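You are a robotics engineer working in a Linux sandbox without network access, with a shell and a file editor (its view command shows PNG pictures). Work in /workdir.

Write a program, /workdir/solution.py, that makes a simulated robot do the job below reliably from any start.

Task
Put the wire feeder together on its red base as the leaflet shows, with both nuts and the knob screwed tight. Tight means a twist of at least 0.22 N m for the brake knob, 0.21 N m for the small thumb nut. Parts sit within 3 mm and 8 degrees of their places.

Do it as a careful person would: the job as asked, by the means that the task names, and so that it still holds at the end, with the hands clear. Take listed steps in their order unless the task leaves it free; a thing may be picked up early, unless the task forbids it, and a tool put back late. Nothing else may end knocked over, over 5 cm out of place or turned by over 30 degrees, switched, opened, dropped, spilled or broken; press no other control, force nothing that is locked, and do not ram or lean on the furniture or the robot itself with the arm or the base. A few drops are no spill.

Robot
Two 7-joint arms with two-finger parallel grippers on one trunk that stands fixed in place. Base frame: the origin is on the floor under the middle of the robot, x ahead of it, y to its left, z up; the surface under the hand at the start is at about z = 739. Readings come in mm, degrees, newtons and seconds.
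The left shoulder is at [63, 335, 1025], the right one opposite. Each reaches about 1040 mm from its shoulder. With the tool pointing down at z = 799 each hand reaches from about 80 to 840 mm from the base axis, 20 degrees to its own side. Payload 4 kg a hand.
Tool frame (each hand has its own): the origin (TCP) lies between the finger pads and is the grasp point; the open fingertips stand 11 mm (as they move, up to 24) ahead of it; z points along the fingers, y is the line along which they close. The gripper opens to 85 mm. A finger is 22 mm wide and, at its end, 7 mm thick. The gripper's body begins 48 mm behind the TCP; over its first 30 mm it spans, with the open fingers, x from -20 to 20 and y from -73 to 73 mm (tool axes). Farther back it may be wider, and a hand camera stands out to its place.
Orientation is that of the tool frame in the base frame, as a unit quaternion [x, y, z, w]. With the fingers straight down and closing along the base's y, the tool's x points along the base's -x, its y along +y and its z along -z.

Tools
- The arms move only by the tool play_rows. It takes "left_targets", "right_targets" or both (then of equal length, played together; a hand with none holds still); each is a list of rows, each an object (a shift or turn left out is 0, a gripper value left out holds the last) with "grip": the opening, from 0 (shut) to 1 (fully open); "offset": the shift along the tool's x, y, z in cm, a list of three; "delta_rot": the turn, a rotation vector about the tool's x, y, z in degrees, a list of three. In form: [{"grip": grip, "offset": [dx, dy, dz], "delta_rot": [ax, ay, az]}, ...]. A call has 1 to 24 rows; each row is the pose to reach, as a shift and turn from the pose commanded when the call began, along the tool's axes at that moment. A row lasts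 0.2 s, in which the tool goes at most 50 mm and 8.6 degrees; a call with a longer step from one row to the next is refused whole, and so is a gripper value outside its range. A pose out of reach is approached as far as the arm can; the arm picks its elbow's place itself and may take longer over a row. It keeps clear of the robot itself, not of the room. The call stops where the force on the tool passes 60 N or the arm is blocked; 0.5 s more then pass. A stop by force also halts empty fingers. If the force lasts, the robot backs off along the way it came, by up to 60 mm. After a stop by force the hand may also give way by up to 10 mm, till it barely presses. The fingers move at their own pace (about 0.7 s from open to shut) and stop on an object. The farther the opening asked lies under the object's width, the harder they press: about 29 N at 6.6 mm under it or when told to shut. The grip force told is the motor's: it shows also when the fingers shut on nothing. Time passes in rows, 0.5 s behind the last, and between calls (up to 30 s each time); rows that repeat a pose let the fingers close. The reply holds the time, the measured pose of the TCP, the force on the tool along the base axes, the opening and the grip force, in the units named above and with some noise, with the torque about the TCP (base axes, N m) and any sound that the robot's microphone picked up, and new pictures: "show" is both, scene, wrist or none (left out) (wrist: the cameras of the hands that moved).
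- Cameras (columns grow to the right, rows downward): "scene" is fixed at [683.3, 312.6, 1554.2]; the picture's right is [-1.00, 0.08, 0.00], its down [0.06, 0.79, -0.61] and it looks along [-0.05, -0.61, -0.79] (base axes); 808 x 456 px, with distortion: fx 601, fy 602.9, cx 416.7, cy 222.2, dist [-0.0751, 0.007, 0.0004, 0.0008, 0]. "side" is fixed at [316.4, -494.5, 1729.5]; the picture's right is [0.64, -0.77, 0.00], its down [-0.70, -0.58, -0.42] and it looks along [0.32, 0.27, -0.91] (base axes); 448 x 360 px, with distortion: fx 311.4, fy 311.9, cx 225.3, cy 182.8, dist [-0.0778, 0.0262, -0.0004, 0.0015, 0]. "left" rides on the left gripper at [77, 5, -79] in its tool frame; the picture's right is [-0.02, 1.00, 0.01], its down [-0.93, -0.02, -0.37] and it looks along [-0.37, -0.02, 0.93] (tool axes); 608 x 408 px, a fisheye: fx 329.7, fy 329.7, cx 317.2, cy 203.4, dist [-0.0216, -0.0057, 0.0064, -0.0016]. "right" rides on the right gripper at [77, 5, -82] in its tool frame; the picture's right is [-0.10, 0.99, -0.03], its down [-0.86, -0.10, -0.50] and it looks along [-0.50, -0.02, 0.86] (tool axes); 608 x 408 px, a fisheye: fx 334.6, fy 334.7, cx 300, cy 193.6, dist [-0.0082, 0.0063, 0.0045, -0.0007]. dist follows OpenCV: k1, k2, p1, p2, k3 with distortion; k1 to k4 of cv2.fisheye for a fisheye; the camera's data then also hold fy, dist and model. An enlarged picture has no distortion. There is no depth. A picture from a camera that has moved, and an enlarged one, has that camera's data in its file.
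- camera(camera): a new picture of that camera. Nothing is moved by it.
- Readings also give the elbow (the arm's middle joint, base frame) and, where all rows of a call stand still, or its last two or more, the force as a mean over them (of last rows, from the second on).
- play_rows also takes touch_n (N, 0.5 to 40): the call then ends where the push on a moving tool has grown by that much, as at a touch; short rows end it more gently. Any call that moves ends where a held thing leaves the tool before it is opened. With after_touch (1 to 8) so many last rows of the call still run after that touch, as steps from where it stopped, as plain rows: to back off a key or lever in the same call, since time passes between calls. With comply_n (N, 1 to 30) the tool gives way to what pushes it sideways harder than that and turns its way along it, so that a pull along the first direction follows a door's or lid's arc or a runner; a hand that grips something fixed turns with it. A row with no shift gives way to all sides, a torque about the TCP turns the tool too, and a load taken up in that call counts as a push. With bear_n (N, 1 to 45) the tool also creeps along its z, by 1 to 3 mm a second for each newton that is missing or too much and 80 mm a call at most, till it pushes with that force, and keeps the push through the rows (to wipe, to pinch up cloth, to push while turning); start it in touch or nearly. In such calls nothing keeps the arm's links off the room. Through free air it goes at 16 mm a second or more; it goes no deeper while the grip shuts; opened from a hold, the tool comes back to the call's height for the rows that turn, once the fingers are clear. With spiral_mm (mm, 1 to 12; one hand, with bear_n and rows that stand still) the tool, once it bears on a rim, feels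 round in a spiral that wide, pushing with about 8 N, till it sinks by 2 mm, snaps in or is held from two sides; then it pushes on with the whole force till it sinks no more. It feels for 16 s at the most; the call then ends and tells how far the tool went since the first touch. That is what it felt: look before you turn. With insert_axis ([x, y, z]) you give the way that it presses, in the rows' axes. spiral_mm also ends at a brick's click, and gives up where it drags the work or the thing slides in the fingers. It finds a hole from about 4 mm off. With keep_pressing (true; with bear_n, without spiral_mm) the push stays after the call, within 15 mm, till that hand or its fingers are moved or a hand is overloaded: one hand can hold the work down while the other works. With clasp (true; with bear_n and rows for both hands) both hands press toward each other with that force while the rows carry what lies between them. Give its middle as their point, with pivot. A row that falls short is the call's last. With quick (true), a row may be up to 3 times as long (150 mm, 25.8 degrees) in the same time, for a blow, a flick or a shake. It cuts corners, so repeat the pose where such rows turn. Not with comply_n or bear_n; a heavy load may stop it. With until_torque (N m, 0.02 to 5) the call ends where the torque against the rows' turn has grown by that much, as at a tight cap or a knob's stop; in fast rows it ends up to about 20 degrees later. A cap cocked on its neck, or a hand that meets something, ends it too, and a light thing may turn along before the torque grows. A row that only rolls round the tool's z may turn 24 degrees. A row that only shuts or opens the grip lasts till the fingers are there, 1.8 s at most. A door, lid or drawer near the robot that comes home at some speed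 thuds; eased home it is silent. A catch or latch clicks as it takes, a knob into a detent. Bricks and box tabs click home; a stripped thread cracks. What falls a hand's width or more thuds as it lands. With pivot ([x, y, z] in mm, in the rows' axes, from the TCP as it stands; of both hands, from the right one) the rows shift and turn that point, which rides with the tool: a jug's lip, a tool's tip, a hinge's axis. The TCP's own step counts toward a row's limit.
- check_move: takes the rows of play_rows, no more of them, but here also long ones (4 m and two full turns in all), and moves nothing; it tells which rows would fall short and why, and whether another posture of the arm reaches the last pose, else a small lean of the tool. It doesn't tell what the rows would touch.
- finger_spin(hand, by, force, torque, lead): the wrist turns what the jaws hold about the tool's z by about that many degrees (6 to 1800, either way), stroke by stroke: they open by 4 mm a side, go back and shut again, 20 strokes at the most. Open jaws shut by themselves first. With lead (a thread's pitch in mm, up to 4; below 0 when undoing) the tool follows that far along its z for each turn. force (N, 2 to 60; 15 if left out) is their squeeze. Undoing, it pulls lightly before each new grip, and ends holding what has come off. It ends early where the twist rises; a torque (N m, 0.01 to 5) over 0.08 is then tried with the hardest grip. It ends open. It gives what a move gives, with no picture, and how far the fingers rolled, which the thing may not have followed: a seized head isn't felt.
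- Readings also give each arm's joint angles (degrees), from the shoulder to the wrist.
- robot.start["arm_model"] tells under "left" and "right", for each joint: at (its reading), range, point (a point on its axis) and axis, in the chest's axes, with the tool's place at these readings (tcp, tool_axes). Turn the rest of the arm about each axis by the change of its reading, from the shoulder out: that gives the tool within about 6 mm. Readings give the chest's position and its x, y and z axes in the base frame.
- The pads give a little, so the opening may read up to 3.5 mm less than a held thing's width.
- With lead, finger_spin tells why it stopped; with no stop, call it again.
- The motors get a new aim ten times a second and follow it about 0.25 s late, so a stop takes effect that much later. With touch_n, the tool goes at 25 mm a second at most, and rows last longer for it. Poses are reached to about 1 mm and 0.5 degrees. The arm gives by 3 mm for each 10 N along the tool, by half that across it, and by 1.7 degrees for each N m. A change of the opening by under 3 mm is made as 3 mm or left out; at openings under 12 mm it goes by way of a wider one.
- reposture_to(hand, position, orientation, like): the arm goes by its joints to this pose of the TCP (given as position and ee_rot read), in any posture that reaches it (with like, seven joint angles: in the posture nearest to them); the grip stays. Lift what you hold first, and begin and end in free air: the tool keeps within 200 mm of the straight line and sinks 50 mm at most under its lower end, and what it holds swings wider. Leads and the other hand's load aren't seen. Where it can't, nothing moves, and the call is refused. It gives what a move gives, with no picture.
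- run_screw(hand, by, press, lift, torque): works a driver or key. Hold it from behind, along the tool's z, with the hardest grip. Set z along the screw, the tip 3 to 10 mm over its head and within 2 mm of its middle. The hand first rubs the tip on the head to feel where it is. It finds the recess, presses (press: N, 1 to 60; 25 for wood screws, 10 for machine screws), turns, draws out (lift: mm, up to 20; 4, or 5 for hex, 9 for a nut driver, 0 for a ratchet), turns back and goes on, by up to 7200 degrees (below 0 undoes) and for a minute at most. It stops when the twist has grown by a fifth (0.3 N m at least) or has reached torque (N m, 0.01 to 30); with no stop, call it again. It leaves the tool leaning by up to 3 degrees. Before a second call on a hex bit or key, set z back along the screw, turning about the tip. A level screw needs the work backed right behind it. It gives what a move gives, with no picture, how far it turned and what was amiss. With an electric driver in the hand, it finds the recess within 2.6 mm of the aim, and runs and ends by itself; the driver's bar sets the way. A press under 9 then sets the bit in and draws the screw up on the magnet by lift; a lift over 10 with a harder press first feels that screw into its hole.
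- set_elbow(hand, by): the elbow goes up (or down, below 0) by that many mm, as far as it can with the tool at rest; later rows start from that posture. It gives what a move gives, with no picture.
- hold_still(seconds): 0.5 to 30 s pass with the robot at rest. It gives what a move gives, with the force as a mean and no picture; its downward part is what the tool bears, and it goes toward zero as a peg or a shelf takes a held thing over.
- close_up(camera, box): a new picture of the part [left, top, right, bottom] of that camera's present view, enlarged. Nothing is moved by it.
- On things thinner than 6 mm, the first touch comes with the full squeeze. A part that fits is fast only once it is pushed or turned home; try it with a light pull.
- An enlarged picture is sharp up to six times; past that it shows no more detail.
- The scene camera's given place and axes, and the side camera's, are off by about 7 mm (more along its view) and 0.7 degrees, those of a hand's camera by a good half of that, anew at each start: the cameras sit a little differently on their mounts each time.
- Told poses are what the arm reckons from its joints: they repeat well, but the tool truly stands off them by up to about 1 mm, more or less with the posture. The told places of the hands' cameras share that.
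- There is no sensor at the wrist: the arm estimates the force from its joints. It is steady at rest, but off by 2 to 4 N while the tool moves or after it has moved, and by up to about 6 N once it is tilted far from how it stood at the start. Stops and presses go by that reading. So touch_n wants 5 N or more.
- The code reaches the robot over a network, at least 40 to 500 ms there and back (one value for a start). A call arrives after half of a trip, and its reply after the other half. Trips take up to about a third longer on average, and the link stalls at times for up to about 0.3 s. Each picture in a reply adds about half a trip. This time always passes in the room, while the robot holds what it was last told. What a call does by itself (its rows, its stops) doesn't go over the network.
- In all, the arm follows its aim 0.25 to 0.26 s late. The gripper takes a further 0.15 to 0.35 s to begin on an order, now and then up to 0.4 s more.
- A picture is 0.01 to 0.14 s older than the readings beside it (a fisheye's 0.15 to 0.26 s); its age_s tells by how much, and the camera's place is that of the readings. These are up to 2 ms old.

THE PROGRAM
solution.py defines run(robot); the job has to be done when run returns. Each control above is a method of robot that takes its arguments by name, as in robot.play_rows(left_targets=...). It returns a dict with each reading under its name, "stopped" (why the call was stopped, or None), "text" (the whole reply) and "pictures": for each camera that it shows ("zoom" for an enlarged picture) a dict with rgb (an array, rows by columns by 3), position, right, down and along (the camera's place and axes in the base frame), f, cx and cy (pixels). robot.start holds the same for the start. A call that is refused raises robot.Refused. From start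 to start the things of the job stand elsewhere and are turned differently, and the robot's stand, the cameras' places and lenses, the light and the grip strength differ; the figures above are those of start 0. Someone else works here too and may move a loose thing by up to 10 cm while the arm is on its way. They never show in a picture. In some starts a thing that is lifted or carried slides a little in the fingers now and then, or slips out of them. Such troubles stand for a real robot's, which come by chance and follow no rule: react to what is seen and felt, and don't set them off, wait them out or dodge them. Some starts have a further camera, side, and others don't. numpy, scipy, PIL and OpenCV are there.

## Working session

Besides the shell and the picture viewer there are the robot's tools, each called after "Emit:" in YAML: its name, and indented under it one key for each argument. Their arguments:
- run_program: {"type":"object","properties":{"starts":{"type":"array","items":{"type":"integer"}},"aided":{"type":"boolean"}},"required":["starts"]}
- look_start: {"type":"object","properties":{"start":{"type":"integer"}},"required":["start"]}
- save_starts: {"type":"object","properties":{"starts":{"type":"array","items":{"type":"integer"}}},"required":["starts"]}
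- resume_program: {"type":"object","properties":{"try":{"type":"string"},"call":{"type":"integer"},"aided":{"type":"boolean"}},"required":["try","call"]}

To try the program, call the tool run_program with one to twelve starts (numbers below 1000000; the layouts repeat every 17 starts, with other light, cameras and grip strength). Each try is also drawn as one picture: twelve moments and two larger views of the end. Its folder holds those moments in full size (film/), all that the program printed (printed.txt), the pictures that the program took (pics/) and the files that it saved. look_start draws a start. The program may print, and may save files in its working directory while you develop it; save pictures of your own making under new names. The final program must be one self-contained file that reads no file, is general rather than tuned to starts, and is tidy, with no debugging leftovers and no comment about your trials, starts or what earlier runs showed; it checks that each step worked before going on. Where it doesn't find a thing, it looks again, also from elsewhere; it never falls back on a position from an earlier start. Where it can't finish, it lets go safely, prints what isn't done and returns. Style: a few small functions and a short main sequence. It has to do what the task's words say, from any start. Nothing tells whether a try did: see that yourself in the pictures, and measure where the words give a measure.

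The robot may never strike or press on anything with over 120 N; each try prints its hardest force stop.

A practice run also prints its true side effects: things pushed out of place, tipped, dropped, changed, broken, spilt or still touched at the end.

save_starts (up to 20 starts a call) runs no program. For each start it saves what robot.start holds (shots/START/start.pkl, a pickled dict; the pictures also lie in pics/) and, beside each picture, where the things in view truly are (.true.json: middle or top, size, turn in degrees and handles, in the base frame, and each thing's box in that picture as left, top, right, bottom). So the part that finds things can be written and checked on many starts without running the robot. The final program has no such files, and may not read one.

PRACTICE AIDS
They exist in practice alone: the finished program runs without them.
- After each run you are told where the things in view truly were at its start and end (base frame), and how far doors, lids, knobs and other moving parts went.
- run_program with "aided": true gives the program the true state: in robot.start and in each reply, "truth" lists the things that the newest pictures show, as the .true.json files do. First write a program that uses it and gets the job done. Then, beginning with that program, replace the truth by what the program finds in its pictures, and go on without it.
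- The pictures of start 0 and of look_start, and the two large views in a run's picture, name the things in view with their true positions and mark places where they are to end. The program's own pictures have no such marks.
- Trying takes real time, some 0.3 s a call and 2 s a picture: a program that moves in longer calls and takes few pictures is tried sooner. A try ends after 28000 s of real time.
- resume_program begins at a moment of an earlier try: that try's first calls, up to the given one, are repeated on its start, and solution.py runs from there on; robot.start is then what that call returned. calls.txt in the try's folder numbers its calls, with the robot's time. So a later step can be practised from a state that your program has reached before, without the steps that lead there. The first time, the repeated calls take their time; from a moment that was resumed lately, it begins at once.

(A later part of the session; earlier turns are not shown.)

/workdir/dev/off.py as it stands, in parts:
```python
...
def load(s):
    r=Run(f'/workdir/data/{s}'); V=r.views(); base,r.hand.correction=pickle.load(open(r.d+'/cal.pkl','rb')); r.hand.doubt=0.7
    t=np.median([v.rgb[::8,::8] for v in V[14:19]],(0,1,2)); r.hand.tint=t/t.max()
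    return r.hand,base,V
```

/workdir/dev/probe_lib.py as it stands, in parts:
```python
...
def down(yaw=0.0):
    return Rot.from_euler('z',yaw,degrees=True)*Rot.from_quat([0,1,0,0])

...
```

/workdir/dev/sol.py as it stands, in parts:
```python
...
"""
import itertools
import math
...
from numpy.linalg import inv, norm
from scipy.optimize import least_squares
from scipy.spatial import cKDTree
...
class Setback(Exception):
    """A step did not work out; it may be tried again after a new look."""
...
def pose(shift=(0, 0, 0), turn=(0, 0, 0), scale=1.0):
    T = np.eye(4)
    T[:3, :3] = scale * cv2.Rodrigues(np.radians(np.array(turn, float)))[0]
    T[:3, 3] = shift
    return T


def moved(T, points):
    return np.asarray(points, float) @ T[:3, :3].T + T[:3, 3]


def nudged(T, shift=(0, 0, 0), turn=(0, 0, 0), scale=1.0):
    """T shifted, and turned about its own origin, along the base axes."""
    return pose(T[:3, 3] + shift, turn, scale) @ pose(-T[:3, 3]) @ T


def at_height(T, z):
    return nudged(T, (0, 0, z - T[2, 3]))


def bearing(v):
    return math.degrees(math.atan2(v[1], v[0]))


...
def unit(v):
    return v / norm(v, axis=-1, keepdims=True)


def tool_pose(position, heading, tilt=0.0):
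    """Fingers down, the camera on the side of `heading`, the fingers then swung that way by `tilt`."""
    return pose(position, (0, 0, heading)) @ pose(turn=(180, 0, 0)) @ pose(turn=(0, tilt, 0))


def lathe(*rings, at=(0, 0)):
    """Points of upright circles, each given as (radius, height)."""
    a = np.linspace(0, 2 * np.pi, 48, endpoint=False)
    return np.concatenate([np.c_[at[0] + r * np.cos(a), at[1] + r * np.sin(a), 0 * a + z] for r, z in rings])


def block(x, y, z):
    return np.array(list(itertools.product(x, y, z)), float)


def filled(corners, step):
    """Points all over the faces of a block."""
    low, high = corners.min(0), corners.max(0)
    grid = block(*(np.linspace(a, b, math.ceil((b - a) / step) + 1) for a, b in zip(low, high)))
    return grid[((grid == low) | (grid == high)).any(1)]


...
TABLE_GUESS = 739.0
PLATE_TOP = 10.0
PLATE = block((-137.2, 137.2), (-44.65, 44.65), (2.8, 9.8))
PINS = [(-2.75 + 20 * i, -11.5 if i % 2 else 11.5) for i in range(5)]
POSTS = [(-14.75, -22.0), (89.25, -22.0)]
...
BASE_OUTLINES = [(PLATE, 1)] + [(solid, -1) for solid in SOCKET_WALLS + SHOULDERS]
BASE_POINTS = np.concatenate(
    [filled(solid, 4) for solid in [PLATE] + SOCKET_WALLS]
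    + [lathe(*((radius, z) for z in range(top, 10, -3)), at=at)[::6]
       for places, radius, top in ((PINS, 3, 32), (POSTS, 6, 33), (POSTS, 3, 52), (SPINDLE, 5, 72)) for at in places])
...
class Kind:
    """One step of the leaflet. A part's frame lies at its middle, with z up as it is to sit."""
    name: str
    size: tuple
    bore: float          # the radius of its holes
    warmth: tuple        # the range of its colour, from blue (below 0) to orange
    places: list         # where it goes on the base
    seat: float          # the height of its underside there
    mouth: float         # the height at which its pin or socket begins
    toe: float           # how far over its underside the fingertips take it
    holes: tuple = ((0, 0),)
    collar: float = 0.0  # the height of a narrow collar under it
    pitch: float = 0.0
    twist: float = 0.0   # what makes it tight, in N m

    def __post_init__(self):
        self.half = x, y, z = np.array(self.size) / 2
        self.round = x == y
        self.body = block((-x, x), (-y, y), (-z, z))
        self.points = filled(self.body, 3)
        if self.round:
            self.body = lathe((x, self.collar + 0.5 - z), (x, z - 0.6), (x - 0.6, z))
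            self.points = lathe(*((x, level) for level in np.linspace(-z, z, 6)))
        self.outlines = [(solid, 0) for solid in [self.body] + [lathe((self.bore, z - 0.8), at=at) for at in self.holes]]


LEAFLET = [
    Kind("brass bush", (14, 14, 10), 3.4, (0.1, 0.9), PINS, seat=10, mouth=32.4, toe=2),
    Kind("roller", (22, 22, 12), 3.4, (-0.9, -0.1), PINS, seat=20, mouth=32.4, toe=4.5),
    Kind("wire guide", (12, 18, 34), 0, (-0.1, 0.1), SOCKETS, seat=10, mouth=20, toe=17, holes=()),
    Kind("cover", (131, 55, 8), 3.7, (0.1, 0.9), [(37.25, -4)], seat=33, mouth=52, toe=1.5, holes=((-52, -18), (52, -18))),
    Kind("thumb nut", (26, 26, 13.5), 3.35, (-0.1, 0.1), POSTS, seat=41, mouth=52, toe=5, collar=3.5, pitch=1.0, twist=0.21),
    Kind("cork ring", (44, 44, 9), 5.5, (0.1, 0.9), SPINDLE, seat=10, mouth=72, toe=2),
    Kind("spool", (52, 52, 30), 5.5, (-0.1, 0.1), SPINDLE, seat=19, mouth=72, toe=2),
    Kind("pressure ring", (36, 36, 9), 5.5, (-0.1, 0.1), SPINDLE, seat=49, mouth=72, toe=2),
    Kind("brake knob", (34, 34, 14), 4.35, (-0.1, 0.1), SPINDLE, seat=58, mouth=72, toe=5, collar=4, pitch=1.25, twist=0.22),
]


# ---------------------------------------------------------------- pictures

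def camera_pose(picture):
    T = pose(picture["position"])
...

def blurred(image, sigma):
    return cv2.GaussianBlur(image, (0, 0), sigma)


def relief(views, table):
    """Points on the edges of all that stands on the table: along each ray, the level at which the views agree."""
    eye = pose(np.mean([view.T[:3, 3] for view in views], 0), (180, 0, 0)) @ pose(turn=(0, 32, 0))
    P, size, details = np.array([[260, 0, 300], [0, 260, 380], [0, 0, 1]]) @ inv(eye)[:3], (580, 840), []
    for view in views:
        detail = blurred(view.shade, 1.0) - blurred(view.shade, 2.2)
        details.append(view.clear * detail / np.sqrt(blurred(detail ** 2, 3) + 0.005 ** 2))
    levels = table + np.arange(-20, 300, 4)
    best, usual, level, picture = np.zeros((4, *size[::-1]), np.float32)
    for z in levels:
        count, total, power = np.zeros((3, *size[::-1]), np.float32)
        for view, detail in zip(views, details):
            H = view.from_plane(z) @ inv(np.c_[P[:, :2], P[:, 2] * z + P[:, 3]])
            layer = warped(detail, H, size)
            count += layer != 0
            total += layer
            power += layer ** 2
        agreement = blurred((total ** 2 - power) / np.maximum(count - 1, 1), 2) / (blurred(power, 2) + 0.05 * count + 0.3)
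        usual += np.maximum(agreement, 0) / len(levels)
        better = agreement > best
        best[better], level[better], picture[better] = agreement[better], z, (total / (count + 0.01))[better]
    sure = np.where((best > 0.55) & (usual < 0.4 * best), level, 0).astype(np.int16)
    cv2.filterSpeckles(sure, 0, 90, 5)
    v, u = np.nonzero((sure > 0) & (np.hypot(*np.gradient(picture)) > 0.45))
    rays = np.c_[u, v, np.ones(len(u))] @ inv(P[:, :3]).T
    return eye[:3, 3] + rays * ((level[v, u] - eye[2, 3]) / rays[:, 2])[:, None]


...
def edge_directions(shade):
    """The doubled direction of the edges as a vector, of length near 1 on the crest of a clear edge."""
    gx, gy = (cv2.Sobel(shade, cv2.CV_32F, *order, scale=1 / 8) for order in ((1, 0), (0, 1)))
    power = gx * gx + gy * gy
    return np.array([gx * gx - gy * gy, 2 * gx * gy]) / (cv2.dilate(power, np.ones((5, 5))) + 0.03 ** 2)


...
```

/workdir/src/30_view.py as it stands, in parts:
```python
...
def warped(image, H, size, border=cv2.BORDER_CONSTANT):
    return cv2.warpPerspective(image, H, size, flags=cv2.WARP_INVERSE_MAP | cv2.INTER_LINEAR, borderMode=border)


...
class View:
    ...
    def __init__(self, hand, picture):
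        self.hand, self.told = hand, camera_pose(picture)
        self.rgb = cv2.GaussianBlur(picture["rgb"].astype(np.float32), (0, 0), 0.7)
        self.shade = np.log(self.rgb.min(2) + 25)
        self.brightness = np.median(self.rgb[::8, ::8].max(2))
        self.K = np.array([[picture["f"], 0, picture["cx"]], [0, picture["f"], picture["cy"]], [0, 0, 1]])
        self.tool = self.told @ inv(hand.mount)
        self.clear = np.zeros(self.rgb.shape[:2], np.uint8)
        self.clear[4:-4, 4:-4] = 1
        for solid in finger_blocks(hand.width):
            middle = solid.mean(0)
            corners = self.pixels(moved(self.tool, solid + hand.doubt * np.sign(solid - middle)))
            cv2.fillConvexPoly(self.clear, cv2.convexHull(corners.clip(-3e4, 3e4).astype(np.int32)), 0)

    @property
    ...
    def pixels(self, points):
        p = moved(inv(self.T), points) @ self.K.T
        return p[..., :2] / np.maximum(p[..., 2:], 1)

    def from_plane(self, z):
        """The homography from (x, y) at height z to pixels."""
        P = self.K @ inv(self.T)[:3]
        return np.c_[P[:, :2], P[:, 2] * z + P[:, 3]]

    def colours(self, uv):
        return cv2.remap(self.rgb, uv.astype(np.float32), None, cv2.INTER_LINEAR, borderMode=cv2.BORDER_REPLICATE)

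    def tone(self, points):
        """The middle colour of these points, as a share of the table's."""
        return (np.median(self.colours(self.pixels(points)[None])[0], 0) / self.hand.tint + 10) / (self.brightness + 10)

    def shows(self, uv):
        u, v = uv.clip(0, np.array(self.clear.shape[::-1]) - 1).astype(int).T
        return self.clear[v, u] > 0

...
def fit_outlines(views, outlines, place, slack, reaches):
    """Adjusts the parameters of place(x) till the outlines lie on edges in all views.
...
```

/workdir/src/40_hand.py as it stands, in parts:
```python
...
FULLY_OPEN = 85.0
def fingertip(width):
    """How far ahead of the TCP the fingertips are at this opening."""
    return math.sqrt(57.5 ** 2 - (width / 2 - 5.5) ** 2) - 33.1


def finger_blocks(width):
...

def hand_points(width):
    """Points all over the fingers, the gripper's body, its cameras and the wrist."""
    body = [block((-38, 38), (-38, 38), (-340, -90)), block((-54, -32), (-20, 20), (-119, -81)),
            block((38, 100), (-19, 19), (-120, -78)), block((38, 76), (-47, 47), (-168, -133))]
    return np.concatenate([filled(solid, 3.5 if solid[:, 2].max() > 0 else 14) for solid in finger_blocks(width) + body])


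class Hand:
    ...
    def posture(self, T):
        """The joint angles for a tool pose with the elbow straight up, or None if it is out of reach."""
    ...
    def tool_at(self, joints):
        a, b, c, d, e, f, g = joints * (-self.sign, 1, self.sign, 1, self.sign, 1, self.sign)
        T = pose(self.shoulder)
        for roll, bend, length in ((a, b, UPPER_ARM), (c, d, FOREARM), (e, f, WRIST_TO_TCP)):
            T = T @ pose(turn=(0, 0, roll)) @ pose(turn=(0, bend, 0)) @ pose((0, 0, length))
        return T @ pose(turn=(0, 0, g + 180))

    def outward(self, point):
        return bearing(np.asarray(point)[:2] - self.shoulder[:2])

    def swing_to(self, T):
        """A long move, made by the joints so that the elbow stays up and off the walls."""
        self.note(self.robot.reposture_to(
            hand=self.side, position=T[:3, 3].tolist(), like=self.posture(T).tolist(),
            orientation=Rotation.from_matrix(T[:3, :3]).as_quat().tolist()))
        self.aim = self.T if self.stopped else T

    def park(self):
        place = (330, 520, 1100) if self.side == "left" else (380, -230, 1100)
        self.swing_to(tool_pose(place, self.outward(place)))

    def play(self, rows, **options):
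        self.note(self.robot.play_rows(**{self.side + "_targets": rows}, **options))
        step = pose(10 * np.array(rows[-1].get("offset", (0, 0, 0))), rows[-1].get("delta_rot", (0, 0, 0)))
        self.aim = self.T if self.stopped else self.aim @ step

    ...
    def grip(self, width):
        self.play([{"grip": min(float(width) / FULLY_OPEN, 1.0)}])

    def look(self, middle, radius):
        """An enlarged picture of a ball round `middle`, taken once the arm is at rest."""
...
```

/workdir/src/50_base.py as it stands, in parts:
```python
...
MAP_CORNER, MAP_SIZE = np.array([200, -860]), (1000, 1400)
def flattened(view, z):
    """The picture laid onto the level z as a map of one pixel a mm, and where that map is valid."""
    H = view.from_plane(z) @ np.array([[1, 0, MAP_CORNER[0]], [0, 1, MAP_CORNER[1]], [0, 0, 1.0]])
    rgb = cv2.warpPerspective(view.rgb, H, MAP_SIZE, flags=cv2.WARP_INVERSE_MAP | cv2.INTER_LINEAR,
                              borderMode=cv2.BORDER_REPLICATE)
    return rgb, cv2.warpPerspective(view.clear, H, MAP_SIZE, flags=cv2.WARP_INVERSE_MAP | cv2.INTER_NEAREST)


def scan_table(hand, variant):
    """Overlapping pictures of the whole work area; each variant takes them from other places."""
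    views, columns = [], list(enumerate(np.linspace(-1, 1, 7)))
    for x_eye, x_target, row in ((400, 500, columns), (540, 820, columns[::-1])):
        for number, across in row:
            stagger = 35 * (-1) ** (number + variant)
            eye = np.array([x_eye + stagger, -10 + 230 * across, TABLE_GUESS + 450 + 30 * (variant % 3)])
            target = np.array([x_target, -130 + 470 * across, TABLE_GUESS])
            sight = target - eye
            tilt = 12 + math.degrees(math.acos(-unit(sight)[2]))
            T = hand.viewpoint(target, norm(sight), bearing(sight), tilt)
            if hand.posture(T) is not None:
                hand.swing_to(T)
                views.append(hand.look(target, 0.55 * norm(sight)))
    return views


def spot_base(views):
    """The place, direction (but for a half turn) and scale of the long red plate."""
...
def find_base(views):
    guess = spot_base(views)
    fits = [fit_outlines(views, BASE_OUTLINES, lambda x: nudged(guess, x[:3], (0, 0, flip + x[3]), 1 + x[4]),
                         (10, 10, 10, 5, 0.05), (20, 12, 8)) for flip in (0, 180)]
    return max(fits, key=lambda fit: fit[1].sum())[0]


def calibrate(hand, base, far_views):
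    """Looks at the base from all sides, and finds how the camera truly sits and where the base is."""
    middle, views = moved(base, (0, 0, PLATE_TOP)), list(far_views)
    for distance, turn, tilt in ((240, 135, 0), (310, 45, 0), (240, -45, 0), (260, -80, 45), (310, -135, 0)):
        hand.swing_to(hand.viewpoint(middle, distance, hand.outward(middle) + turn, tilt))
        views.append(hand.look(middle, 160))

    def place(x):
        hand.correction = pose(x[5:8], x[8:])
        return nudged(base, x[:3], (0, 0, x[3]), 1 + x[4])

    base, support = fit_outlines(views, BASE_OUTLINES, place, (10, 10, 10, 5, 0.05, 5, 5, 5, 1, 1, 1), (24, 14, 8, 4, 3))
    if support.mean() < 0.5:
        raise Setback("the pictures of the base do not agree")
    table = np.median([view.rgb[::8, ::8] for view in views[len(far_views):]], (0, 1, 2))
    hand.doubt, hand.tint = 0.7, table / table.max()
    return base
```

View /workdir/view/a.png

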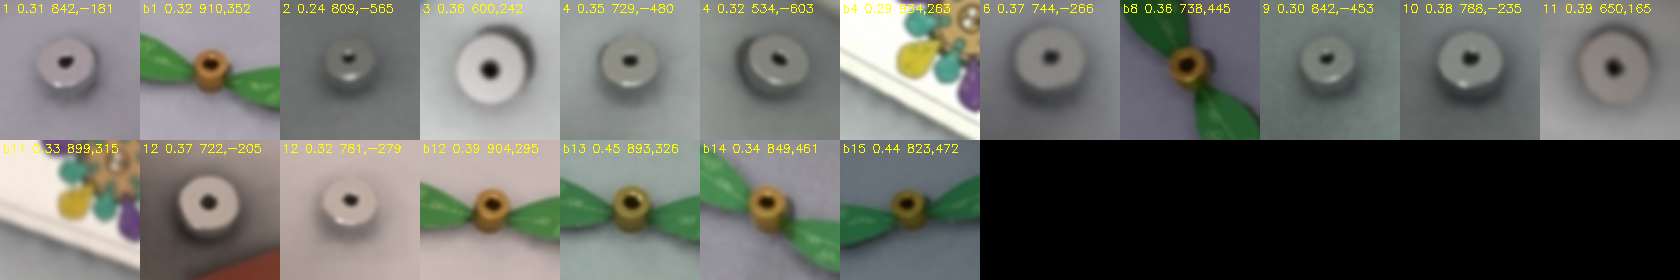

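```bash
cd /workdir && cat >> src/60_room.py <<'E'
def walls_in(points, table, base):
    """The walls along the table's right and far edges, as rows (a, b, c) with a x + b y + c > 0 on this side."""
    edges = points[abs(points[:, 2] - table) < 10, :2]
    right, lines = edges[edges[:, 1] < base[1, 3] - 100], []
    for angle in np.radians(np.arange(-30, 30, 0.25)):
        inward = np.array([-math.sin(angle), math.cos(angle)])
        counts, offsets = np.histogram(right @ inward, np.arange(-1500, 500, 2))
        counts = np.convolve(counts, np.ones(5), "same")
        lines.append((counts.max(), *inward, -offsets[counts.argmax()] - 3))
    _, a, b, c = max(lines)
    return np.array([[a, b, c], [-b, a, np.percentile(edges @ (b, -a), 99) - 10]])


def standing(points, table):
    """Those points that are joined to the table; the others are mismatches."""
    points = points[points[:, 2] > table + 6]
    cells = tuple(((points - points.min(0)) // 12).astype(int).T)
    grid = np.zeros(np.max(cells, 1) + 1, bool)
    grid[cells] = True
    groups = ndimage.label(grid, np.ones((3, 3, 3)))[0][cells]
    return points[np.isin(groups, groups[points[:, 2] < table + 45])]


class Obstacles:
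    def __init__(self, points, walls, table):
        self.tree, self.walls, self.table = cKDTree(points), walls, table

    def distances(self, points, most):
        to_things = self.tree.query(points, distance_upper_bound=most)[0]
        to_walls = (points[:, :2] @ self.walls[:, :2].T + self.walls[:, 2]).min(1)
        return np.minimum(np.minimum(to_things, to_walls), most)

    def room(self, T, shape):
        """The least free space round points that ride with the tool; those far up the hand need more."""
        points, margin = moved(T, shape), 0.07 * np.clip(10 - shape[:, 2], 0, 250)
        if (points[:, 2] - self.table < 0.6 * margin - 0.5).any():
            return -math.inf
        return min((self.distances(points, 30) - margin).min(), AMPLE)


E
python3 - <<'E'
p='/workdir/src/60_room.py'; s=open(p).read()
s=s.replace("    return eye[:3, 3] + rays * ((level[v, u] - eye[2, 3]) / rays[:, 2])[:, None]\n","    points = eye[:3, 3] + rays * ((level[v, u] - eye[2, 3]) / rays[:, 2])[:, None]\n    return points[np.unique(points // 3, axis=0, return_index=True)[1]]\n")
s=s.replace("def blurred","AMPLE, SCANT = 12.0, 2.5\n\n\ndef blurred",1)
open(p,'w').write(s)
p='/workdir/src/10_geometry.py'; s=open(p).read()
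s=s.replace("from scipy.optimize","from scipy import ndimage\nfrom scipy.optimize").replace("import itertools","import functools\nimport itertools")
s=s.replace('''def at_height(T, z):
    return nudged(T, (0, 0, z - T[2, 3]))
''','''def lifted(T, by):
    return nudged(T, (0, 0, by))


def apart(A, B):
    return norm(A[:3, 3] - B[:3, 3])
''')
open(p,'w').write(s)
p='/workdir/src/30_view.py'; s=open(p).read()
s=s.replace('''            middle = solid.mean(0)
            corners = self.pixels(moved(self.tool, solid + hand.doubt * np.sign(solid - middle)))
            cv2.fillConvexPoly(self.clear, cv2.convexHull(corners.clip(-3e4, 3e4).astype(np.int32)), 0)
''','''            self.hide(self.tool, solid, hand.doubt)
''').replace('''    def shows(''','''    def hide(self, T, solid, margin):
        corners = self.pixels(moved(T, solid + margin * np.sign(solid - solid.mean(0))))
        cv2.fillConvexPoly(self.clear, cv2.convexHull(corners.clip(-3e4, 3e4).astype(np.int32)), 0)

    def shows(''',1)
open(p,'w').write(s)
p='/workdir/src/40_hand.py'; s=open(p).read()
s=s.replace("def hand_points(width):","@functools.cache\ndef hand_points(width):").replace("3.5 if solid[:, 2].max() > 0 else 14","3.5 if solid[:, 2].max() > 0 else 11")
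open(p,'w').write(s)
p='/workdir/src/20_kit.py'; s=open(p).read()
s=s.replace("    warmth: tuple        # the range of its colour, from blue (below 0) to orange\n","    colour: tuple        # warmth, greenness and brightness against the table\n")
for n,c in (('brass bush','(0.8, 0.2, -0.15)'),('roller','(-1.0, 0, 0.15)'),('wire guide','(0, 0, 0.4)'),('cover','(0.9, 0.12, -0.1)'),('thumb nut','(0, 0, 0)'),('cork ring','(0.7, 0.12, 0.05)'),('spool','(0, 0, 0.4)'),('pressure ring','(0, 0, 0.1)'),('brake knob','(0, 0, -0.85)')):
    import re
    s=re.sub(r'(Kind\("%s", \([^)]*\), [\d.]+, )\([^)]*\)'%n,lambda m:m.group(1)+c,s)
s=s.replace('''for at in self.holes]]
''','''for at in self.holes]]
        sides = [] if x > 4 * z else [(0, 90, 0)] if self.round else [(0, 90, 0), (90, 0, 0)]
        self.faces = [pose(turn=turn) for turn in [(0, 0, 0)] + sides]


@dataclass(eq=False)
class Part:
    kind: Kind
    T: np.ndarray

    @property
    def way_up(self):
        """1 when upright, 0 on its side, -1 upside down."""
        return round(self.T[2, 2])

    @property
    def points(self):
        return moved(self.T, self.kind.points)
''')
open(p,'w').write(s)
E
cat > src/70_parts.py <<'E'
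# ---------------------------------------------------------------- finding the parts

def edge_directions(shade):
    """The doubled direction of the edges as a vector, of length near 1 on the crest of a clear edge."""
    gx, gy = (cv2.Sobel(shade, cv2.CV_32F, *order, scale=1 / 8) for order in ((1, 0), (0, 1)))
    power = gx * gx + gy * gy
    return np.array([gx * gx - gy * gy, 2 * gx * gy]) / (cv2.dilate(power, np.ones((5, 5))) + 0.022 ** 2)


def stencil(part, level, slant, cell):
    """The edge directions of a part's outline and holes, cast at a slant onto a level."""
    reach, total = int(1.1 * norm(part.kind.half) * (1 + 2 * norm(slant)) / cell) + 3, 0
    outlines = part.kind.outlines if part.way_up else part.kind.outlines[:1]
    weights = [1.0] + [0.35] * (len(outlines) - 1)
    for weight, (solid, _) in zip(weights, outlines):
        points, image = moved(part.T, solid) - (*part.T[:2, 3], level), np.zeros((8 * reach + 4,) * 2, np.float32)
        corners = 4 * ((points[:, :2] + slant * points[:, 2:]) / cell + reach) + 2
        cv2.fillConvexPoly(image, cv2.convexHull(corners.astype(np.int32)), 1.0)
        edges = edge_directions(cv2.resize(image, None, fx=0.25, fy=0.25, interpolation=cv2.INTER_AREA))
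        total = total + weight / sum(weights) * edges / norm(edges, axis=0).sum()
    return total


def hues(views, points):
    """The warmth, greenness and brightness at these points against the table's, as logarithms."""
    shown = [view for view in views if view.shows(view.pixels(points)).mean() > 0.5] or views
    red, green, blue = np.log(np.median([view.tones(points) for view in shown], 0)).T
    return np.c_[red - blue, green - (red + blue) / 2, np.max([red, green, blue], 0)]


def colour_likeness(views, part):
    """Near 1 if the colour is right and no leaves grow from the thing, as from a hub of the other kit."""
    face = moved(part.T, 0.72 * part.kind.points)
    face[:, 2] = part.points[:, 2].max() if part.way_up else part.T[2, 3]
    miss = (np.median(hues(views, face), 0) - part.kind.colour) / (0.25 + 0.35 * abs(part.kind.colour[0]), 0.3, 0.6)
    leaves = hues(views, part.T[:3, 3] + lathe((24, 0)))[:, 1] > 0.4
    return math.exp(-(miss ** 4).sum()) * (not (leaves & np.roll(leaves, 24)).any())


def matches(views, kind, lying, reach, cell):
    """Scored sightings of a kind of part, within `reach` of the pose `lying` and on the same face."""
    sample, size = Part(kind, lying), (int(2 * reach / cell),) * 2
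    grid = np.array([[cell, 0, lying[0, 3] - reach], [0, cell, lying[1, 3] - reach], [0, 0, 1]])
    level = lying[2, 3] if kind.round and not sample.way_up else sample.points[:, 2].max() - 0.5
    edges, count = 0, 0
    for view in views:
        H = view.from_plane(level) @ grid
        shown = warped(view.clear, H, size)
        edges, count = edges + shown * edge_directions(warped(view.shade, H, size, cv2.BORDER_REPLICATE)), count + shown
    edges /= np.maximum(count, min(len(views), 3))
    sight = lying[:3, 3] - views[0].T[:3, 3]
    slant = sight[:2] / -sight[2] * (len(views) == 1)
    span = 1 if kind.round and sample.way_up else 360 if len(kind.holes) > 1 else 180
    poses = [nudged(lying, turn=(0, 0, turn)) for turn in np.arange(0, span, math.degrees(2.2 * cell / kind.half.max()))]
    best, which = np.zeros(size, np.float32), np.zeros(size, int)
    for number, T in enumerate(poses):
        score = sum(cv2.filter2D(e, -1, s) for e, s in zip(edges, stencil(Part(kind, T), level, slant, cell)))
        which[score > best], best = number, np.maximum(best, score)
    peaks = np.argwhere((best > 0.15) & (best == cv2.dilate(best, np.ones((21, 21)))))
    for v, u in sorted(peaks, key=lambda peak: -best[tuple(peak)])[:60]:
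        part = Part(kind, nudged(poses[which[v, u]], (u * cell - reach, v * cell - reach, 0)))
        yield best[v, u] * colour_likeness(views, part), part


def wrong_way_round(view, part):
    """Whether a guide's green band, or a nut's collar, shows that its ends are the other way round."""
    kind, top = part.kind, part.kind.half[2]
    if not kind.holes and not part.way_up:
        band = kind.points[kind.points[:, 2] == top]
        greens = [max(hues([view], moved(part.T, band * (0.7, 0.7, share)))[:, 1].mean() for share in end * np.linspace(0.4, 1, 20))
                  for end in (1, -1)]
        return greens[1] > greens[0]
    if kind.collar and part.way_up:
        ends = [fit_outlines([view], [(lathe((radius, top - 0.3)), 0), kind.outlines[1]], lambda x: nudged(part.T, (*x, 0)),
                             (2, 2), (16, 8, 4))[1][0] for radius in (COLLAR_RADIUS,)]
        return ends[0] > 0.5
    return False


E
python3 - <<'E'
p='/workdir/src/30_view.py'; s=open(p).read()
a=s.index('    def tone('); b=s.index('    def hide(')
s=s[:a]+'''    def tones(self, points):
        """The colours at these points, as shares of the table's."""
        return (self.colours(self.pixels(points)[None])[0] / self.hand.tint + 10) / (self.brightness + 10)

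'''+s[b:]
open(p,'w').write(s)
p='/workdir/src/20_kit.py'; s=open(p).read()
s=s.replace("PLATE_TOP = 10.0\n","PLATE_TOP = 10.0\nCOLLAR_RADIUS = 8.0\n"); open(p,'w').write(s)
E
cat > src/80_bench.py <<'E'
# ---------------------------------------------------------------- the work bench

class Bench:
    """What is known of the base, of the parts and of all that is in the way."""

    def __init__(self, hand):
        self.hand, self.base, self.surveys, self.stale = hand, None, 0, True
        self.loose, self.seated, self.empty_places = [], [], []

    def survey(self, wanted):
        """Looks over the whole table; the `wanted` kind is sought on all its faces."""
        self.surveys += 1
        views = scan_table(self.hand, self.surveys - 1)
        if self.base is None:
            self.base = calibrate(self.hand, find_base(views), views)
            self.table, self.scale = self.base[2, 3], norm(self.base[:3, 0])
            self.front = moved(self.base, PLATE)[:, 0].min()
        else:
            self.base = find_base_again(views, self.base)
        self.loose = [part for kind in LEAFLET for part in self.sightings(views, kind, kind is wanted)]
        points = relief(views, self.table)
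        points = points[(abs(moved(inv(self.base), points)[:, :2]) > PLATE[-1, :2] + 8).any(1)]
        for part in self.loose:
            points = points[cKDTree(moved(part.T, filled(block(*zip(-part.kind.half, part.kind.half)), 4))[:, :2]).query(points[:, :2])[0] > 7]
        self.walls = walls_in(points, self.table, self.base)
        self.others = standing(points[(points[:, :2] @ self.walls[:, :2].T + self.walls[:, 2] > 25).all(1)], self.table)
        self.stale = False

    def resting(self, kind, face, xy, level):
        T = pose((*xy, level), scale=self.scale) @ face
        return lifted(T, level - moved(T, kind.points)[:, 2].min())

    def sightings(self, views, kind, any_face):
        """The likeliest loose parts of a kind, as many as are not yet on the base."""
        missing, found, parts = len(kind.places) - sum(part.kind is kind for part in self.seated), [], []
        for face in kind.faces[:(3 if any_face else 1) if missing else 0]:
            lying = self.resting(kind, face, (650, -160), self.table)
            for score, part in matches(views, kind, lying, 650, max(1, kind.half.max() / 30)):
                doubts = sum(apart(part.T, T) < 10 for T in self.empty_places) + (not part.way_up)
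                found.append((score * 0.7 ** doubts, score, part))
        for _, score, part in sorted(found, key=lambda item: -item[0]):
            if score > 0.18 and all(apart(part.T, other.T) > 12 for other in parts + self.seated):
                parts.append(part)
        return parts[:missing]

    def inspect(self, part):
        """Takes a close look at a loose part and puts its pose right."""
        kind, level = part.kind, part.points[:, 2].min()
        view = self.hand.look(part.T[:3, 3], kind.half.max() + 30)
        found = [(score * (1 if seen.way_up else 0.85), seen) for face in kind.faces for score, seen in matches(
            [view], kind, self.resting(kind, face, part.T[:2, 3], level), 1.5 * kind.half.max() + 25, max(0.4, kind.half.max() / 50))]
        score, seen = max(found, key=lambda item: item[0], default=(0, None))
        if score < 0.2:
            self.empty_places.append(part.T)
            raise Setback(f"the {kind.name} is not where it was seen")
        seen.T, support = fit_outlines([view], kind.outlines[:3 if seen.way_up else 1],
                                       lambda x: nudged(seen.T, (x[0], x[1], 0), (0, 0, x[2])), (2, 2, 3), (10, 6, 4))
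        part.T = seen.T @ pose(turn=(180 * wrong_way_round(view, seen), 0, 0))
        self.front = min(self.front, part.T[0, 3])

    def check_base(self, seat, load):
        """Finds the base anew from where the hand is; False if it is not where it was."""
        view = self.hand.look(moved(self.base, (*seat[:2, 3], PLATE_TOP)), 150)
        for part in self.seated + [Part(load.kind, view.tool @ load.T)]:
            view.hide(part.T, part.kind.points, 1.5)
        base, support = fit_outlines([view], BASE_OUTLINES, lambda x: nudged(self.base, (x[0], x[1], 0), (0, 0, x[2])),
                                     (2, 2, 1), (16, 8, 4, 3))
        if support[0] > 0.6:
            self.base = base
        return support[0] > 0.6

    def obstacles(self, without=None):
        parts = [part.points for part in self.loose + self.seated if part is not without]
        return Obstacles(np.concatenate([self.others, moved(self.base, BASE_POINTS)] + parts), self.walls, self.table)

    def travel(self, goal, width=None, load=None):
        """Takes the hand to `goal` by the most direct way on which it and its load clear everything."""
        hand, obstacles = self.hand, self.obstacles()
        shape = np.concatenate([hand_points(round(width or hand.width))] + ([load.points] if load else []))
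        needed = min(obstacles.room(hand.aim, shape), obstacles.room(goal, shape), 10) - 1
        for height, reach in DETOURS:
            way = [hand.aim] + [hand.drawn_back(T, self.table + height, reach) for T in (hand.aim, goal)] + [goal]
            way = [T for before, T in zip(way, way[1:]) if not np.allclose(before, T)]
            postures = [hand.joints] + [hand.posture(T) for T in way]
            if all(q is not None for q in postures) and all(obstacles.room(T, shape) > needed for T in hand.sweep(postures)):
                if width:
                    hand.grip(width)
                for T in way:
                    hand.swing_to(T)
                return
        raise Setback("there is no free way for the hand")


DETOURS = [(0, 1100), (110, 1100), (110, 700), (160, 620), (160, 520), (240, 520), (330, 450)]


E
python3 - <<'E'
p='/workdir/src/40_hand.py'; s=open(p).read()
s=s.replace('''    def swing_to(''','''    def drawn_back(self, T, z, reach):
        """The pose raised to at least z and brought within `reach` of the shoulder."""
        arm = T[:2, 3] - self.shoulder[:2]
        return nudged(T, (*(unit(arm) * min(0, reach - norm(arm))), max(0, z - T[2, 3])))

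    def sweep(self, postures):
        """The tool's poses between these postures."""
        for a, b in zip(postures, postures[1:]):
            count = math.ceil((abs(b - a) * (1, 1, 1, 1, 0.5, 0.5, 0.15)).max() / 1.5)
            yield from (self.tool_at(joints) for joints in np.linspace(a, b, count + 1)[1:-1])

    def swing_to(''',1)
s=s.replace('''        self.aim = self.T if self.stopped else T
''','''        self.aim = self.T if self.stopped else T
        if self.stopped:
            raise Setback(f"the arm was stopped: {self.stopped}")
''',1)
open(p,'w').write(s)
p='/workdir/src/50_base.py'; s=open(p).read()
s=s.replace('''def calibrate''','''def find_base_again(views, base):
    seen = spot_base(views)
    turn = (bearing(seen[:, 0]) - bearing(base[:, 0]) + 90) % 180 - 90
    guess = nudged(base, (*(seen - base)[:2, 3], 0), (0, 0, turn))
    return fit_outlines(views, BASE_OUTLINES, lambda x: nudged(guess, (x[0], x[1], 0), (0, 0, x[2])), (10, 10, 5), (20, 10, 5))[0]


def calibrate''',1)
a=s.index('    rgb = cv2.warpPerspective'); b=s.index('def scan_table')
s=s[:a]+"    return warped(view.rgb, H, MAP_SIZE), warped(view.clear, H, MAP_SIZE)\n\n\n"+s[b:]
open(p,'w').write(s)
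E
cat > src/90_handling.py <<'E'
# ---------------------------------------------------------------- picking up

HOVER = 50.0
TILTS = (0, 10, -10, 20, -20, 28, 35, -35, 42, 48, -42, 55)


@dataclass
class Hold:
    """A way to take a part: its pose in the tool's frame, and its width between the fingers (0: pressed on)."""
    load: Part
    width: float
    opening: float

    def tool(self, T):
        return T @ inv(self.load.T)


def tool_on(part, heading, tilt, width, height):
    """The tool's pose with the fingertips across the part's middle at this height, their corners off the ground."""
    lean = math.sin(math.radians(tilt))
    aside = -np.sign(tilt) * max(0, 11 - (height - 1.5) / max(abs(lean), 1e-6))
    middle = (*part.T[:2, 3], part.points[:, 2].min() + height)
    return tool_pose(middle, heading, tilt) @ pose((-aside, 0, -fingertip(width)))


def room_at(hand, obstacles, T, opening, rise=HOVER):
    """The free space for the hand as it comes straight down to T."""
    if hand.posture(T) is None or hand.posture(lifted(T, rise)) is None:
        return -math.inf
    room = obstacles.room(T, hand_points(round(opening)))
    return room if room < SCANT else min(room, obstacles.room(lifted(T, rise), hand_points(round(opening))))


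def holds(hand, obstacles, part, tilt):
    """The ways to grip a part at this tilt, the one with most room first."""
    kind, found = part.kind, []
    height = max(kind.toe, 3 * (tilt != 0)) if part.way_up == 1 else np.ptp(part.points[:, 2]) / 2
    headings = hand.outward(part.T[:, 3]) + np.arange(-135, 136, 15)
    if not (kind.round and part.way_up):
        headings = bearing(part.T[:, 0 if part.way_up else 2]) + np.arange(0, 360, 90 if part.way_up else 180)
    for heading, play in itertools.product(headings, (14, 8)):
        width = np.ptp(part.points @ tool_pose((0, 0, 0), heading)[:3, 1])
        if width + play <= FULLY_OPEN:
            T = tool_on(part, heading, tilt, width, height)
            room = room_at(hand, obstacles, T, width + play)
            if room >= SCANT:
                merit = min(room, 8) + play / 2.5 - abs(hand.posture(T)[6]) / 60
                found.append((merit, Hold(Part(kind, inv(T) @ part.T), width, width + play)))
    return [hold for _, hold in sorted(found, key=lambda item: -item[0])]


def seating(bench, hold, seat):
    """Of the turns in which the part fits its seat, the best for the hand; None if it can manage none."""
    hand, kind, obstacles, found = bench.hand, hold.load.kind, bench.obstacles(), []
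    if kind.round:
        turns = bearing(bench.base[:, 0]) - bearing(hold.tool(bench.base @ seat)[:, 0]) + np.arange(0, 360, 15)
    else:
        turns = (0,) if kind.holes else (0, 180)
    for turn in turns:
        T = hold.tool(bench.base @ seat @ pose(turn=(0, 0, turn)))
        if hand.posture(T) is not None and hand.posture(lifted(T, over_base(bench, kind))) is not None:
            room = obstacles.room(T, hand_points(round(hold.width + 4)))
            roll = hand.posture(T)[6]
            found.append((-abs(roll - 85) if kind.pitch else min(room, 6) - abs(roll) / 120, turn))
    return seat @ pose(turn=(0, 0, max(found)[1])) if found else None


def over_base(bench, kind):
    return (80 - kind.seat) * bench.scale


def direct_hold(bench, obstacles, part, seat):
    upright = holds(bench.hand, obstacles, part, 0) if part.way_up == 1 else []
    return next((hold for hold in upright if seating(bench, hold, seat) is not None), None)


def free_spots(bench, obstacles):
    """A few roomy places on the table, well within reach."""
    spots = block(np.arange(max(bench.front, 400), 750, 10), np.arange(-650, 200, 10), [bench.table + 10])
    spots = spots[abs(norm(spots[:, :2] - bench.hand.shoulder[:2], axis=1) - 540) < 110]
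    spots = spots[(abs(moved(inv(bench.base), spots)[:, :2]) > PLATE[-1, :2]).any(1)]
    room = obstacles.distances(spots, 150)
    for _ in range(6):
        best = spots[room.argmax()]
        room[norm(spots - best, axis=1) < 60] = -math.inf
        yield best[:2]


def set_downs(bench, obstacles, hold, tilt):
    """Poses in which a held part can be set down with the tool at this tilt."""
    hand, kind = bench.hand, hold.load.kind
    shape = np.concatenate([hold.load.points - (0, 0, 0.5), finger_blocks(hold.width)[0] + (0, 0, 1.5)])
    for spot, turn in itertools.product(free_spots(bench, obstacles), (0, -40, 40, -80, 80, -120, 120)):
        T = tool_pose((0, 0, 0), hand.outward(spot) + turn, tilt)
        T = nudged(T, (*(spot - (T @ hold.load.T)[:2, 3]), bench.table + 0.5 - moved(T, shape)[:, 2].min()))
        placed = Part(kind, T @ hold.load.T)
        if room_at(hand, obstacles, T, hold.opening) > 2 * SCANT and obstacles.distances(placed.points, 30).min() > 8:
            yield placed


def turn_over(bench, obstacles, part):
    """A hold, and a pose to set the part down in, that turn it a quarter toward upright."""
    for tilt, then in ((55, -35), (48, -42), (-35, 55), (-42, 48)) if part.way_up < 1 else ():
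        for hold in holds(bench.hand, obstacles, part, tilt)[:2]:
            if round((tool_pose((0, 0, 0), 0, then) @ hold.load.T)[2, 2]) > part.way_up:
                for placed in set_downs(bench, obstacles, hold, then):
                    return hold, placed
    return None


def shifts(bench, obstacles, part):
    """Holds and end poses that bring a part elsewhere: carried if it can be gripped, else slid under the fingertips."""
    hand = bench.hand
    for tilt in TILTS:
        for hold in holds(hand, obstacles, part, tilt)[:2]:
            yield from ((hold, placed) for placed in set_downs(bench, obstacles, hold, tilt))
    top = Part(part.kind, lifted(part.T, np.ptp(part.points[:, 2])))
    for distance, direction in itertools.product((40, 70, 100, 140), lathe((1, 0))[::2]):
        track = [Part(part.kind, nudged(part.T, direction * d)) for d in np.arange(distance, 0, -10)]
        if min(obstacles.distances(step.points, 30).min() for step in track) > 6:
            for tilt, turn in itertools.product((0, 20, -20, 35, -35), (0, -45, 45, -90, 90, -135, 135)):
                T = lifted(tool_on(top, hand.outward(part.T[:, 3]) + turn, tilt, 0, 1.5), -1.5)
                if all(room_at(hand, obstacles, nudged(T, direction * d), 0) > 2 * SCANT for d in (0, distance / 2, distance)):
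                    yield Hold(Part(part.kind, inv(T) @ part.T), 0, 0), track[0]
                    break


def next_move(bench, part, seat):
    """How to take the part, and where to set it down first (None if it can go straight to its seat)."""
    obstacles = bench.obstacles(without=part)
    hold = direct_hold(bench, obstacles, part, seat)
    move = (hold, None) if hold else turn_over(bench, obstacles, part) or next(
        ((hold, placed) for hold, placed in shifts(bench, obstacles, part)
         if direct_hold(bench, obstacles, placed, seat) or turn_over(bench, obstacles, placed)), None)
    if move is None:
        bench.empty_places.append(part.T)
        raise Setback(f"the hand cannot get at the {part.kind.name}")
    return move


E
dev/build.sh; cat >> dev/off.py <<'E'
import sol,os
def bench_of(s,fresh=False):
    hand,base,V=load(s); b=Bench(hand); f=f'/workdir/data/bench{s}.pkl'
    if fresh or not os.path.exists(f):
        sol.scan_table=lambda *a:V[:14]; sol.find_base=lambda *a:0; sol.calibrate=lambda *a:base
        b.survey(None); d=dict(b.__dict__); d.pop('hand'); d['loose']=[(LEAFLET.index(p.kind),p.T) for p in b.loose]; pickle.dump(d,open(f,'wb'))
    b.__dict__.update(pickle.load(open(f,'rb'))); b.loose=[Part(LEAFLET[i],T) for i,T in b.loose]
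    return b
E
cat > dev/t_plan.py <<'E'
import sys; sys.path.insert(0,'/workdir/dev')
from off import *
cv2.setNumThreads(1)
ALL=pickle.load(open('/workdir/data/all.pkl','rb'))
def tilt_of(T): return round(math.degrees(math.asin(T[2,0])))
for s in map(int,sys.argv[2:]):
    t=time.process_time(); b=bench_of(s,sys.argv[1]=='f'); h=b.hand; out=[f'{time.process_time()-t:.0f}s']; t=time.process_time()
    def sw(T): h.aim=h.T=T; h.joints=h.posture(T); sw.n+=1
    h.swing_to=sw; h.grip=lambda w:setattr(h,'width',w); sw.n=0; h.park()
    for k in LEAFLET:
        P=[p for p in b.loose if p.kind is k]
        if len(P)!=len(k.places) or any(norm(ALL[s][k.name]-p.T[:2,3],axis=1).min()>4 for p in P): out.append(f'WRONG {k.name} {[p.T[:2,3] for p in P]}')
        for place in k.places:
            seat=pose((*place,k.seat+k.half[2])); p=min([p for p in b.loose if p.kind is k],key=lambda p:norm(p.T[:2,3]-h.shoulder[:2]))
            try:
                while 1:
                    hold,placed=next_move(b,p,seat); T=hold.tool(p.T); b.travel(lifted(T,HOVER),hold.opening); room=b.obstacles(p).room(T,hand_points(round(hold.opening)))
                    if placed or room<5 or hold.opening-hold.width<10: out.append(f'{k.name[-5:]}({p.T[0,3]:.0f},{p.T[1,3]:.0f})t{tilt_of(T)} r{room:.0f}'+(' SLIDE' if hold.width==0 else ' narrow' if hold.opening-hold.width<10 else ''))
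                    b.loose.remove(p); h.width=hold.width
                    if not placed: break
                    b.travel(lifted(hold.tool(placed.T),HOVER),load=hold.load if hold.width else None); p=placed; b.loose.append(p)
                st=seating(b,hold,seat); b.travel(lifted(hold.tool(b.base@st),over_base(b,k)),load=hold.load)
            except Setback as e:
                out.append(f'FAIL {k.name}({p.T[0,3]:.0f},{p.T[1,3]:.0f}) {str(e)[:16]}')
                if p in b.loose: b.loose.remove(p)
            b.seated.append(Part(k,b.base@seat))
    print(s,sw.n,f'{time.process_time()-t:.0f}s',' | '.join(out),flush=True)
E
cat > dev/both.sh <<'E'
#!/bin/sh
export OMP_NUM_THREADS=1 OPENBLAS_NUM_THREADS=1
(python3 "$@" 0 1 2 3 4 5 6 7 & python3 "$@" 8 9 10 11 12 13 14 15 16; wait) 2>&1 | sort -n -s -k1,1
E
chmod +x dev/both.sh; dev/both.sh dev/t_plan.py f
```

```text
0 65 8s 15s |  bush(838,-50)t20 r12 |  bush(898,-39)t35 r12 | guide(725,-18)t10 r12
1 57 9s 14s |  bush(777,-419)t10 r12 | oller(886,-39)t35 r12 | FAIL wire guide(982,-29) the hand cannot  | b nut(842,-181)t20 r12 | spool(785,-71)t10 r12 |  knob(794,-284)t10 r12
2 61 9s 14s | FAIL brass bush(485,-277) the hand cannot  |  bush(654,95)t10 r12 | cover(825,-192)t20 r12 | WRONG thumb nut [array([ 555., -167.]), array([ 484., -275.])] |  ring(827,41)t28 r12 | spool(741,3)t10 r12
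3 68 10s 14s |  bush(640,204)t20 r12 |  bush(842,-200)t20 r12 |  bush(766,156)t28 r12 | oller(772,88)t20 r12 | oller(614,291)t20 r12 | guide(510,233)t10 r12 | guide(734,229)t28 r3 | FAIL cover(782,-44) the hand cannot  | b nut(600,242)t20 r12 | spool(741,314)t42 r12 | FAIL brake knob(804,331) the hand cannot 
4 69 8s 13s |  bush(749,-625)t-10 r12 |  bush(739,-8)t10 r9 | guide(778,-22)t20 r5 | cover(699,-330)t0 r12 SLIDE | cover(699,-290)t0 r3 | b nut(534,-604)t-10 r7 |  ring(763,-63)t10 r12
5 69 8s 14s |  bush(697,88)t10 r12 | oller(567,-490)t-10 r11 | oller(776,-99)t10 r10 | guide(773,35)t20 r12 |  ring(759,-42)t10 r12 | spool(885,81)t42 r6
6 77 8s 13s |  bush(702,-396)t-20 r8 |  bush(807,-206)t10 r12 |  bush(675,291)t35 r12 |  bush(758,273)t42 r12 | oller(696,177)t20 r12 | guide(747,-125)t10 r12 | guide(764,37)t20 r12 | cover(727,-44)t10 r12 |  ring(829,-362)t20 r5 | spool(580,207)t10 r12 |  ring(786,-319)t10 r9 |  knob(722,104)t20 r12
7 79 9s 13s |  bush(765,-98)t10 r12 | oller(893,-354)t28 r10 | oller(740,241)t35 r12 | guide(690,208)t28 r12 | cover(753,-362)t42 r3 narrow | cover(579,-370)t0 r4 narrow |  ring(641,263)t28 r12
8 57 7s 14s |  bush(736,-104)t0 r5
9 75 8s 14s |  bush(795,-298)t10 r12 |  bush(633,141)t10 r12 |  bush(787,-166)t10 r12 | oller(768,-126)t10 r12 | oller(689,197)t20 r12 | b nut(589,198)t10 r12 | b nut(842,-453)t20 r11 |  ring(769,200)t35 r11
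10 61 9s 14s |  bush(810,-152)t10 r12 | oller(752,-39)t10 r12 | guide(705,137)t20 r12 | FAIL cover(775,-408) the hand cannot  | b nut(788,-235)t10 r12 | spool(758,174)t28 r12 |  ring(813,-311)t10 r10
11 64 9s 14s | WRONG brass bush [array([ 435., -178.]), array([ 448., -327.]), array([ 500., -283.]), array([ 628., -478.]), array([899., 315.])] | FAIL brass bush(899,315) the hand cannot  | oller(774,-474)t10 r12 | oller(750,-82)t10 r8 | oller(829,89)t28 r12 | guide(770,82)t20 r10 | cover(696,-245)t0 r3 narrow | b nut(650,165)t10 r5 |  knob(762,22)t20 r12
12 71 8s 13s |  bush(740,-14)t10 r12 |  bush(793,-633)t20 r12 | oller(670,-661)t-10 r11 | guide(849,-143)t20 r12 | b nut(781,-279)t10 r12 |  knob(799,-454)t10 r8
13 66 8s 14s |  bush(626,-681)t-10 r7 |  bush(764,-124)t10 r12 | oller(851,-93)t20 r8 | FAIL spool(961,-98) the hand cannot  |  ring(854,-674)t28 r9
14 67 8s 13s | FAIL roller(881,-476) the hand cannot  | oller(867,92)t35 r12 | cover(731,-199)t0 r12 SLIDE | cover(731,-159)t0 r3 | b nut(609,-548)t-10 r9 |  ring(792,-69)t20 r12 | spool(761,21)t20 r12
15 61 7s 13s |  bush(772,-394)t0 r3 | cover(729,-282)t28 r3 |  ring(869,69)t35 r7
16 61 8s 14s |  bush(744,-85)t10 r12 | oller(696,95)t10 r12 | guide(722,23)t10 r12 | b nut(613,-546)t-10 r10
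```

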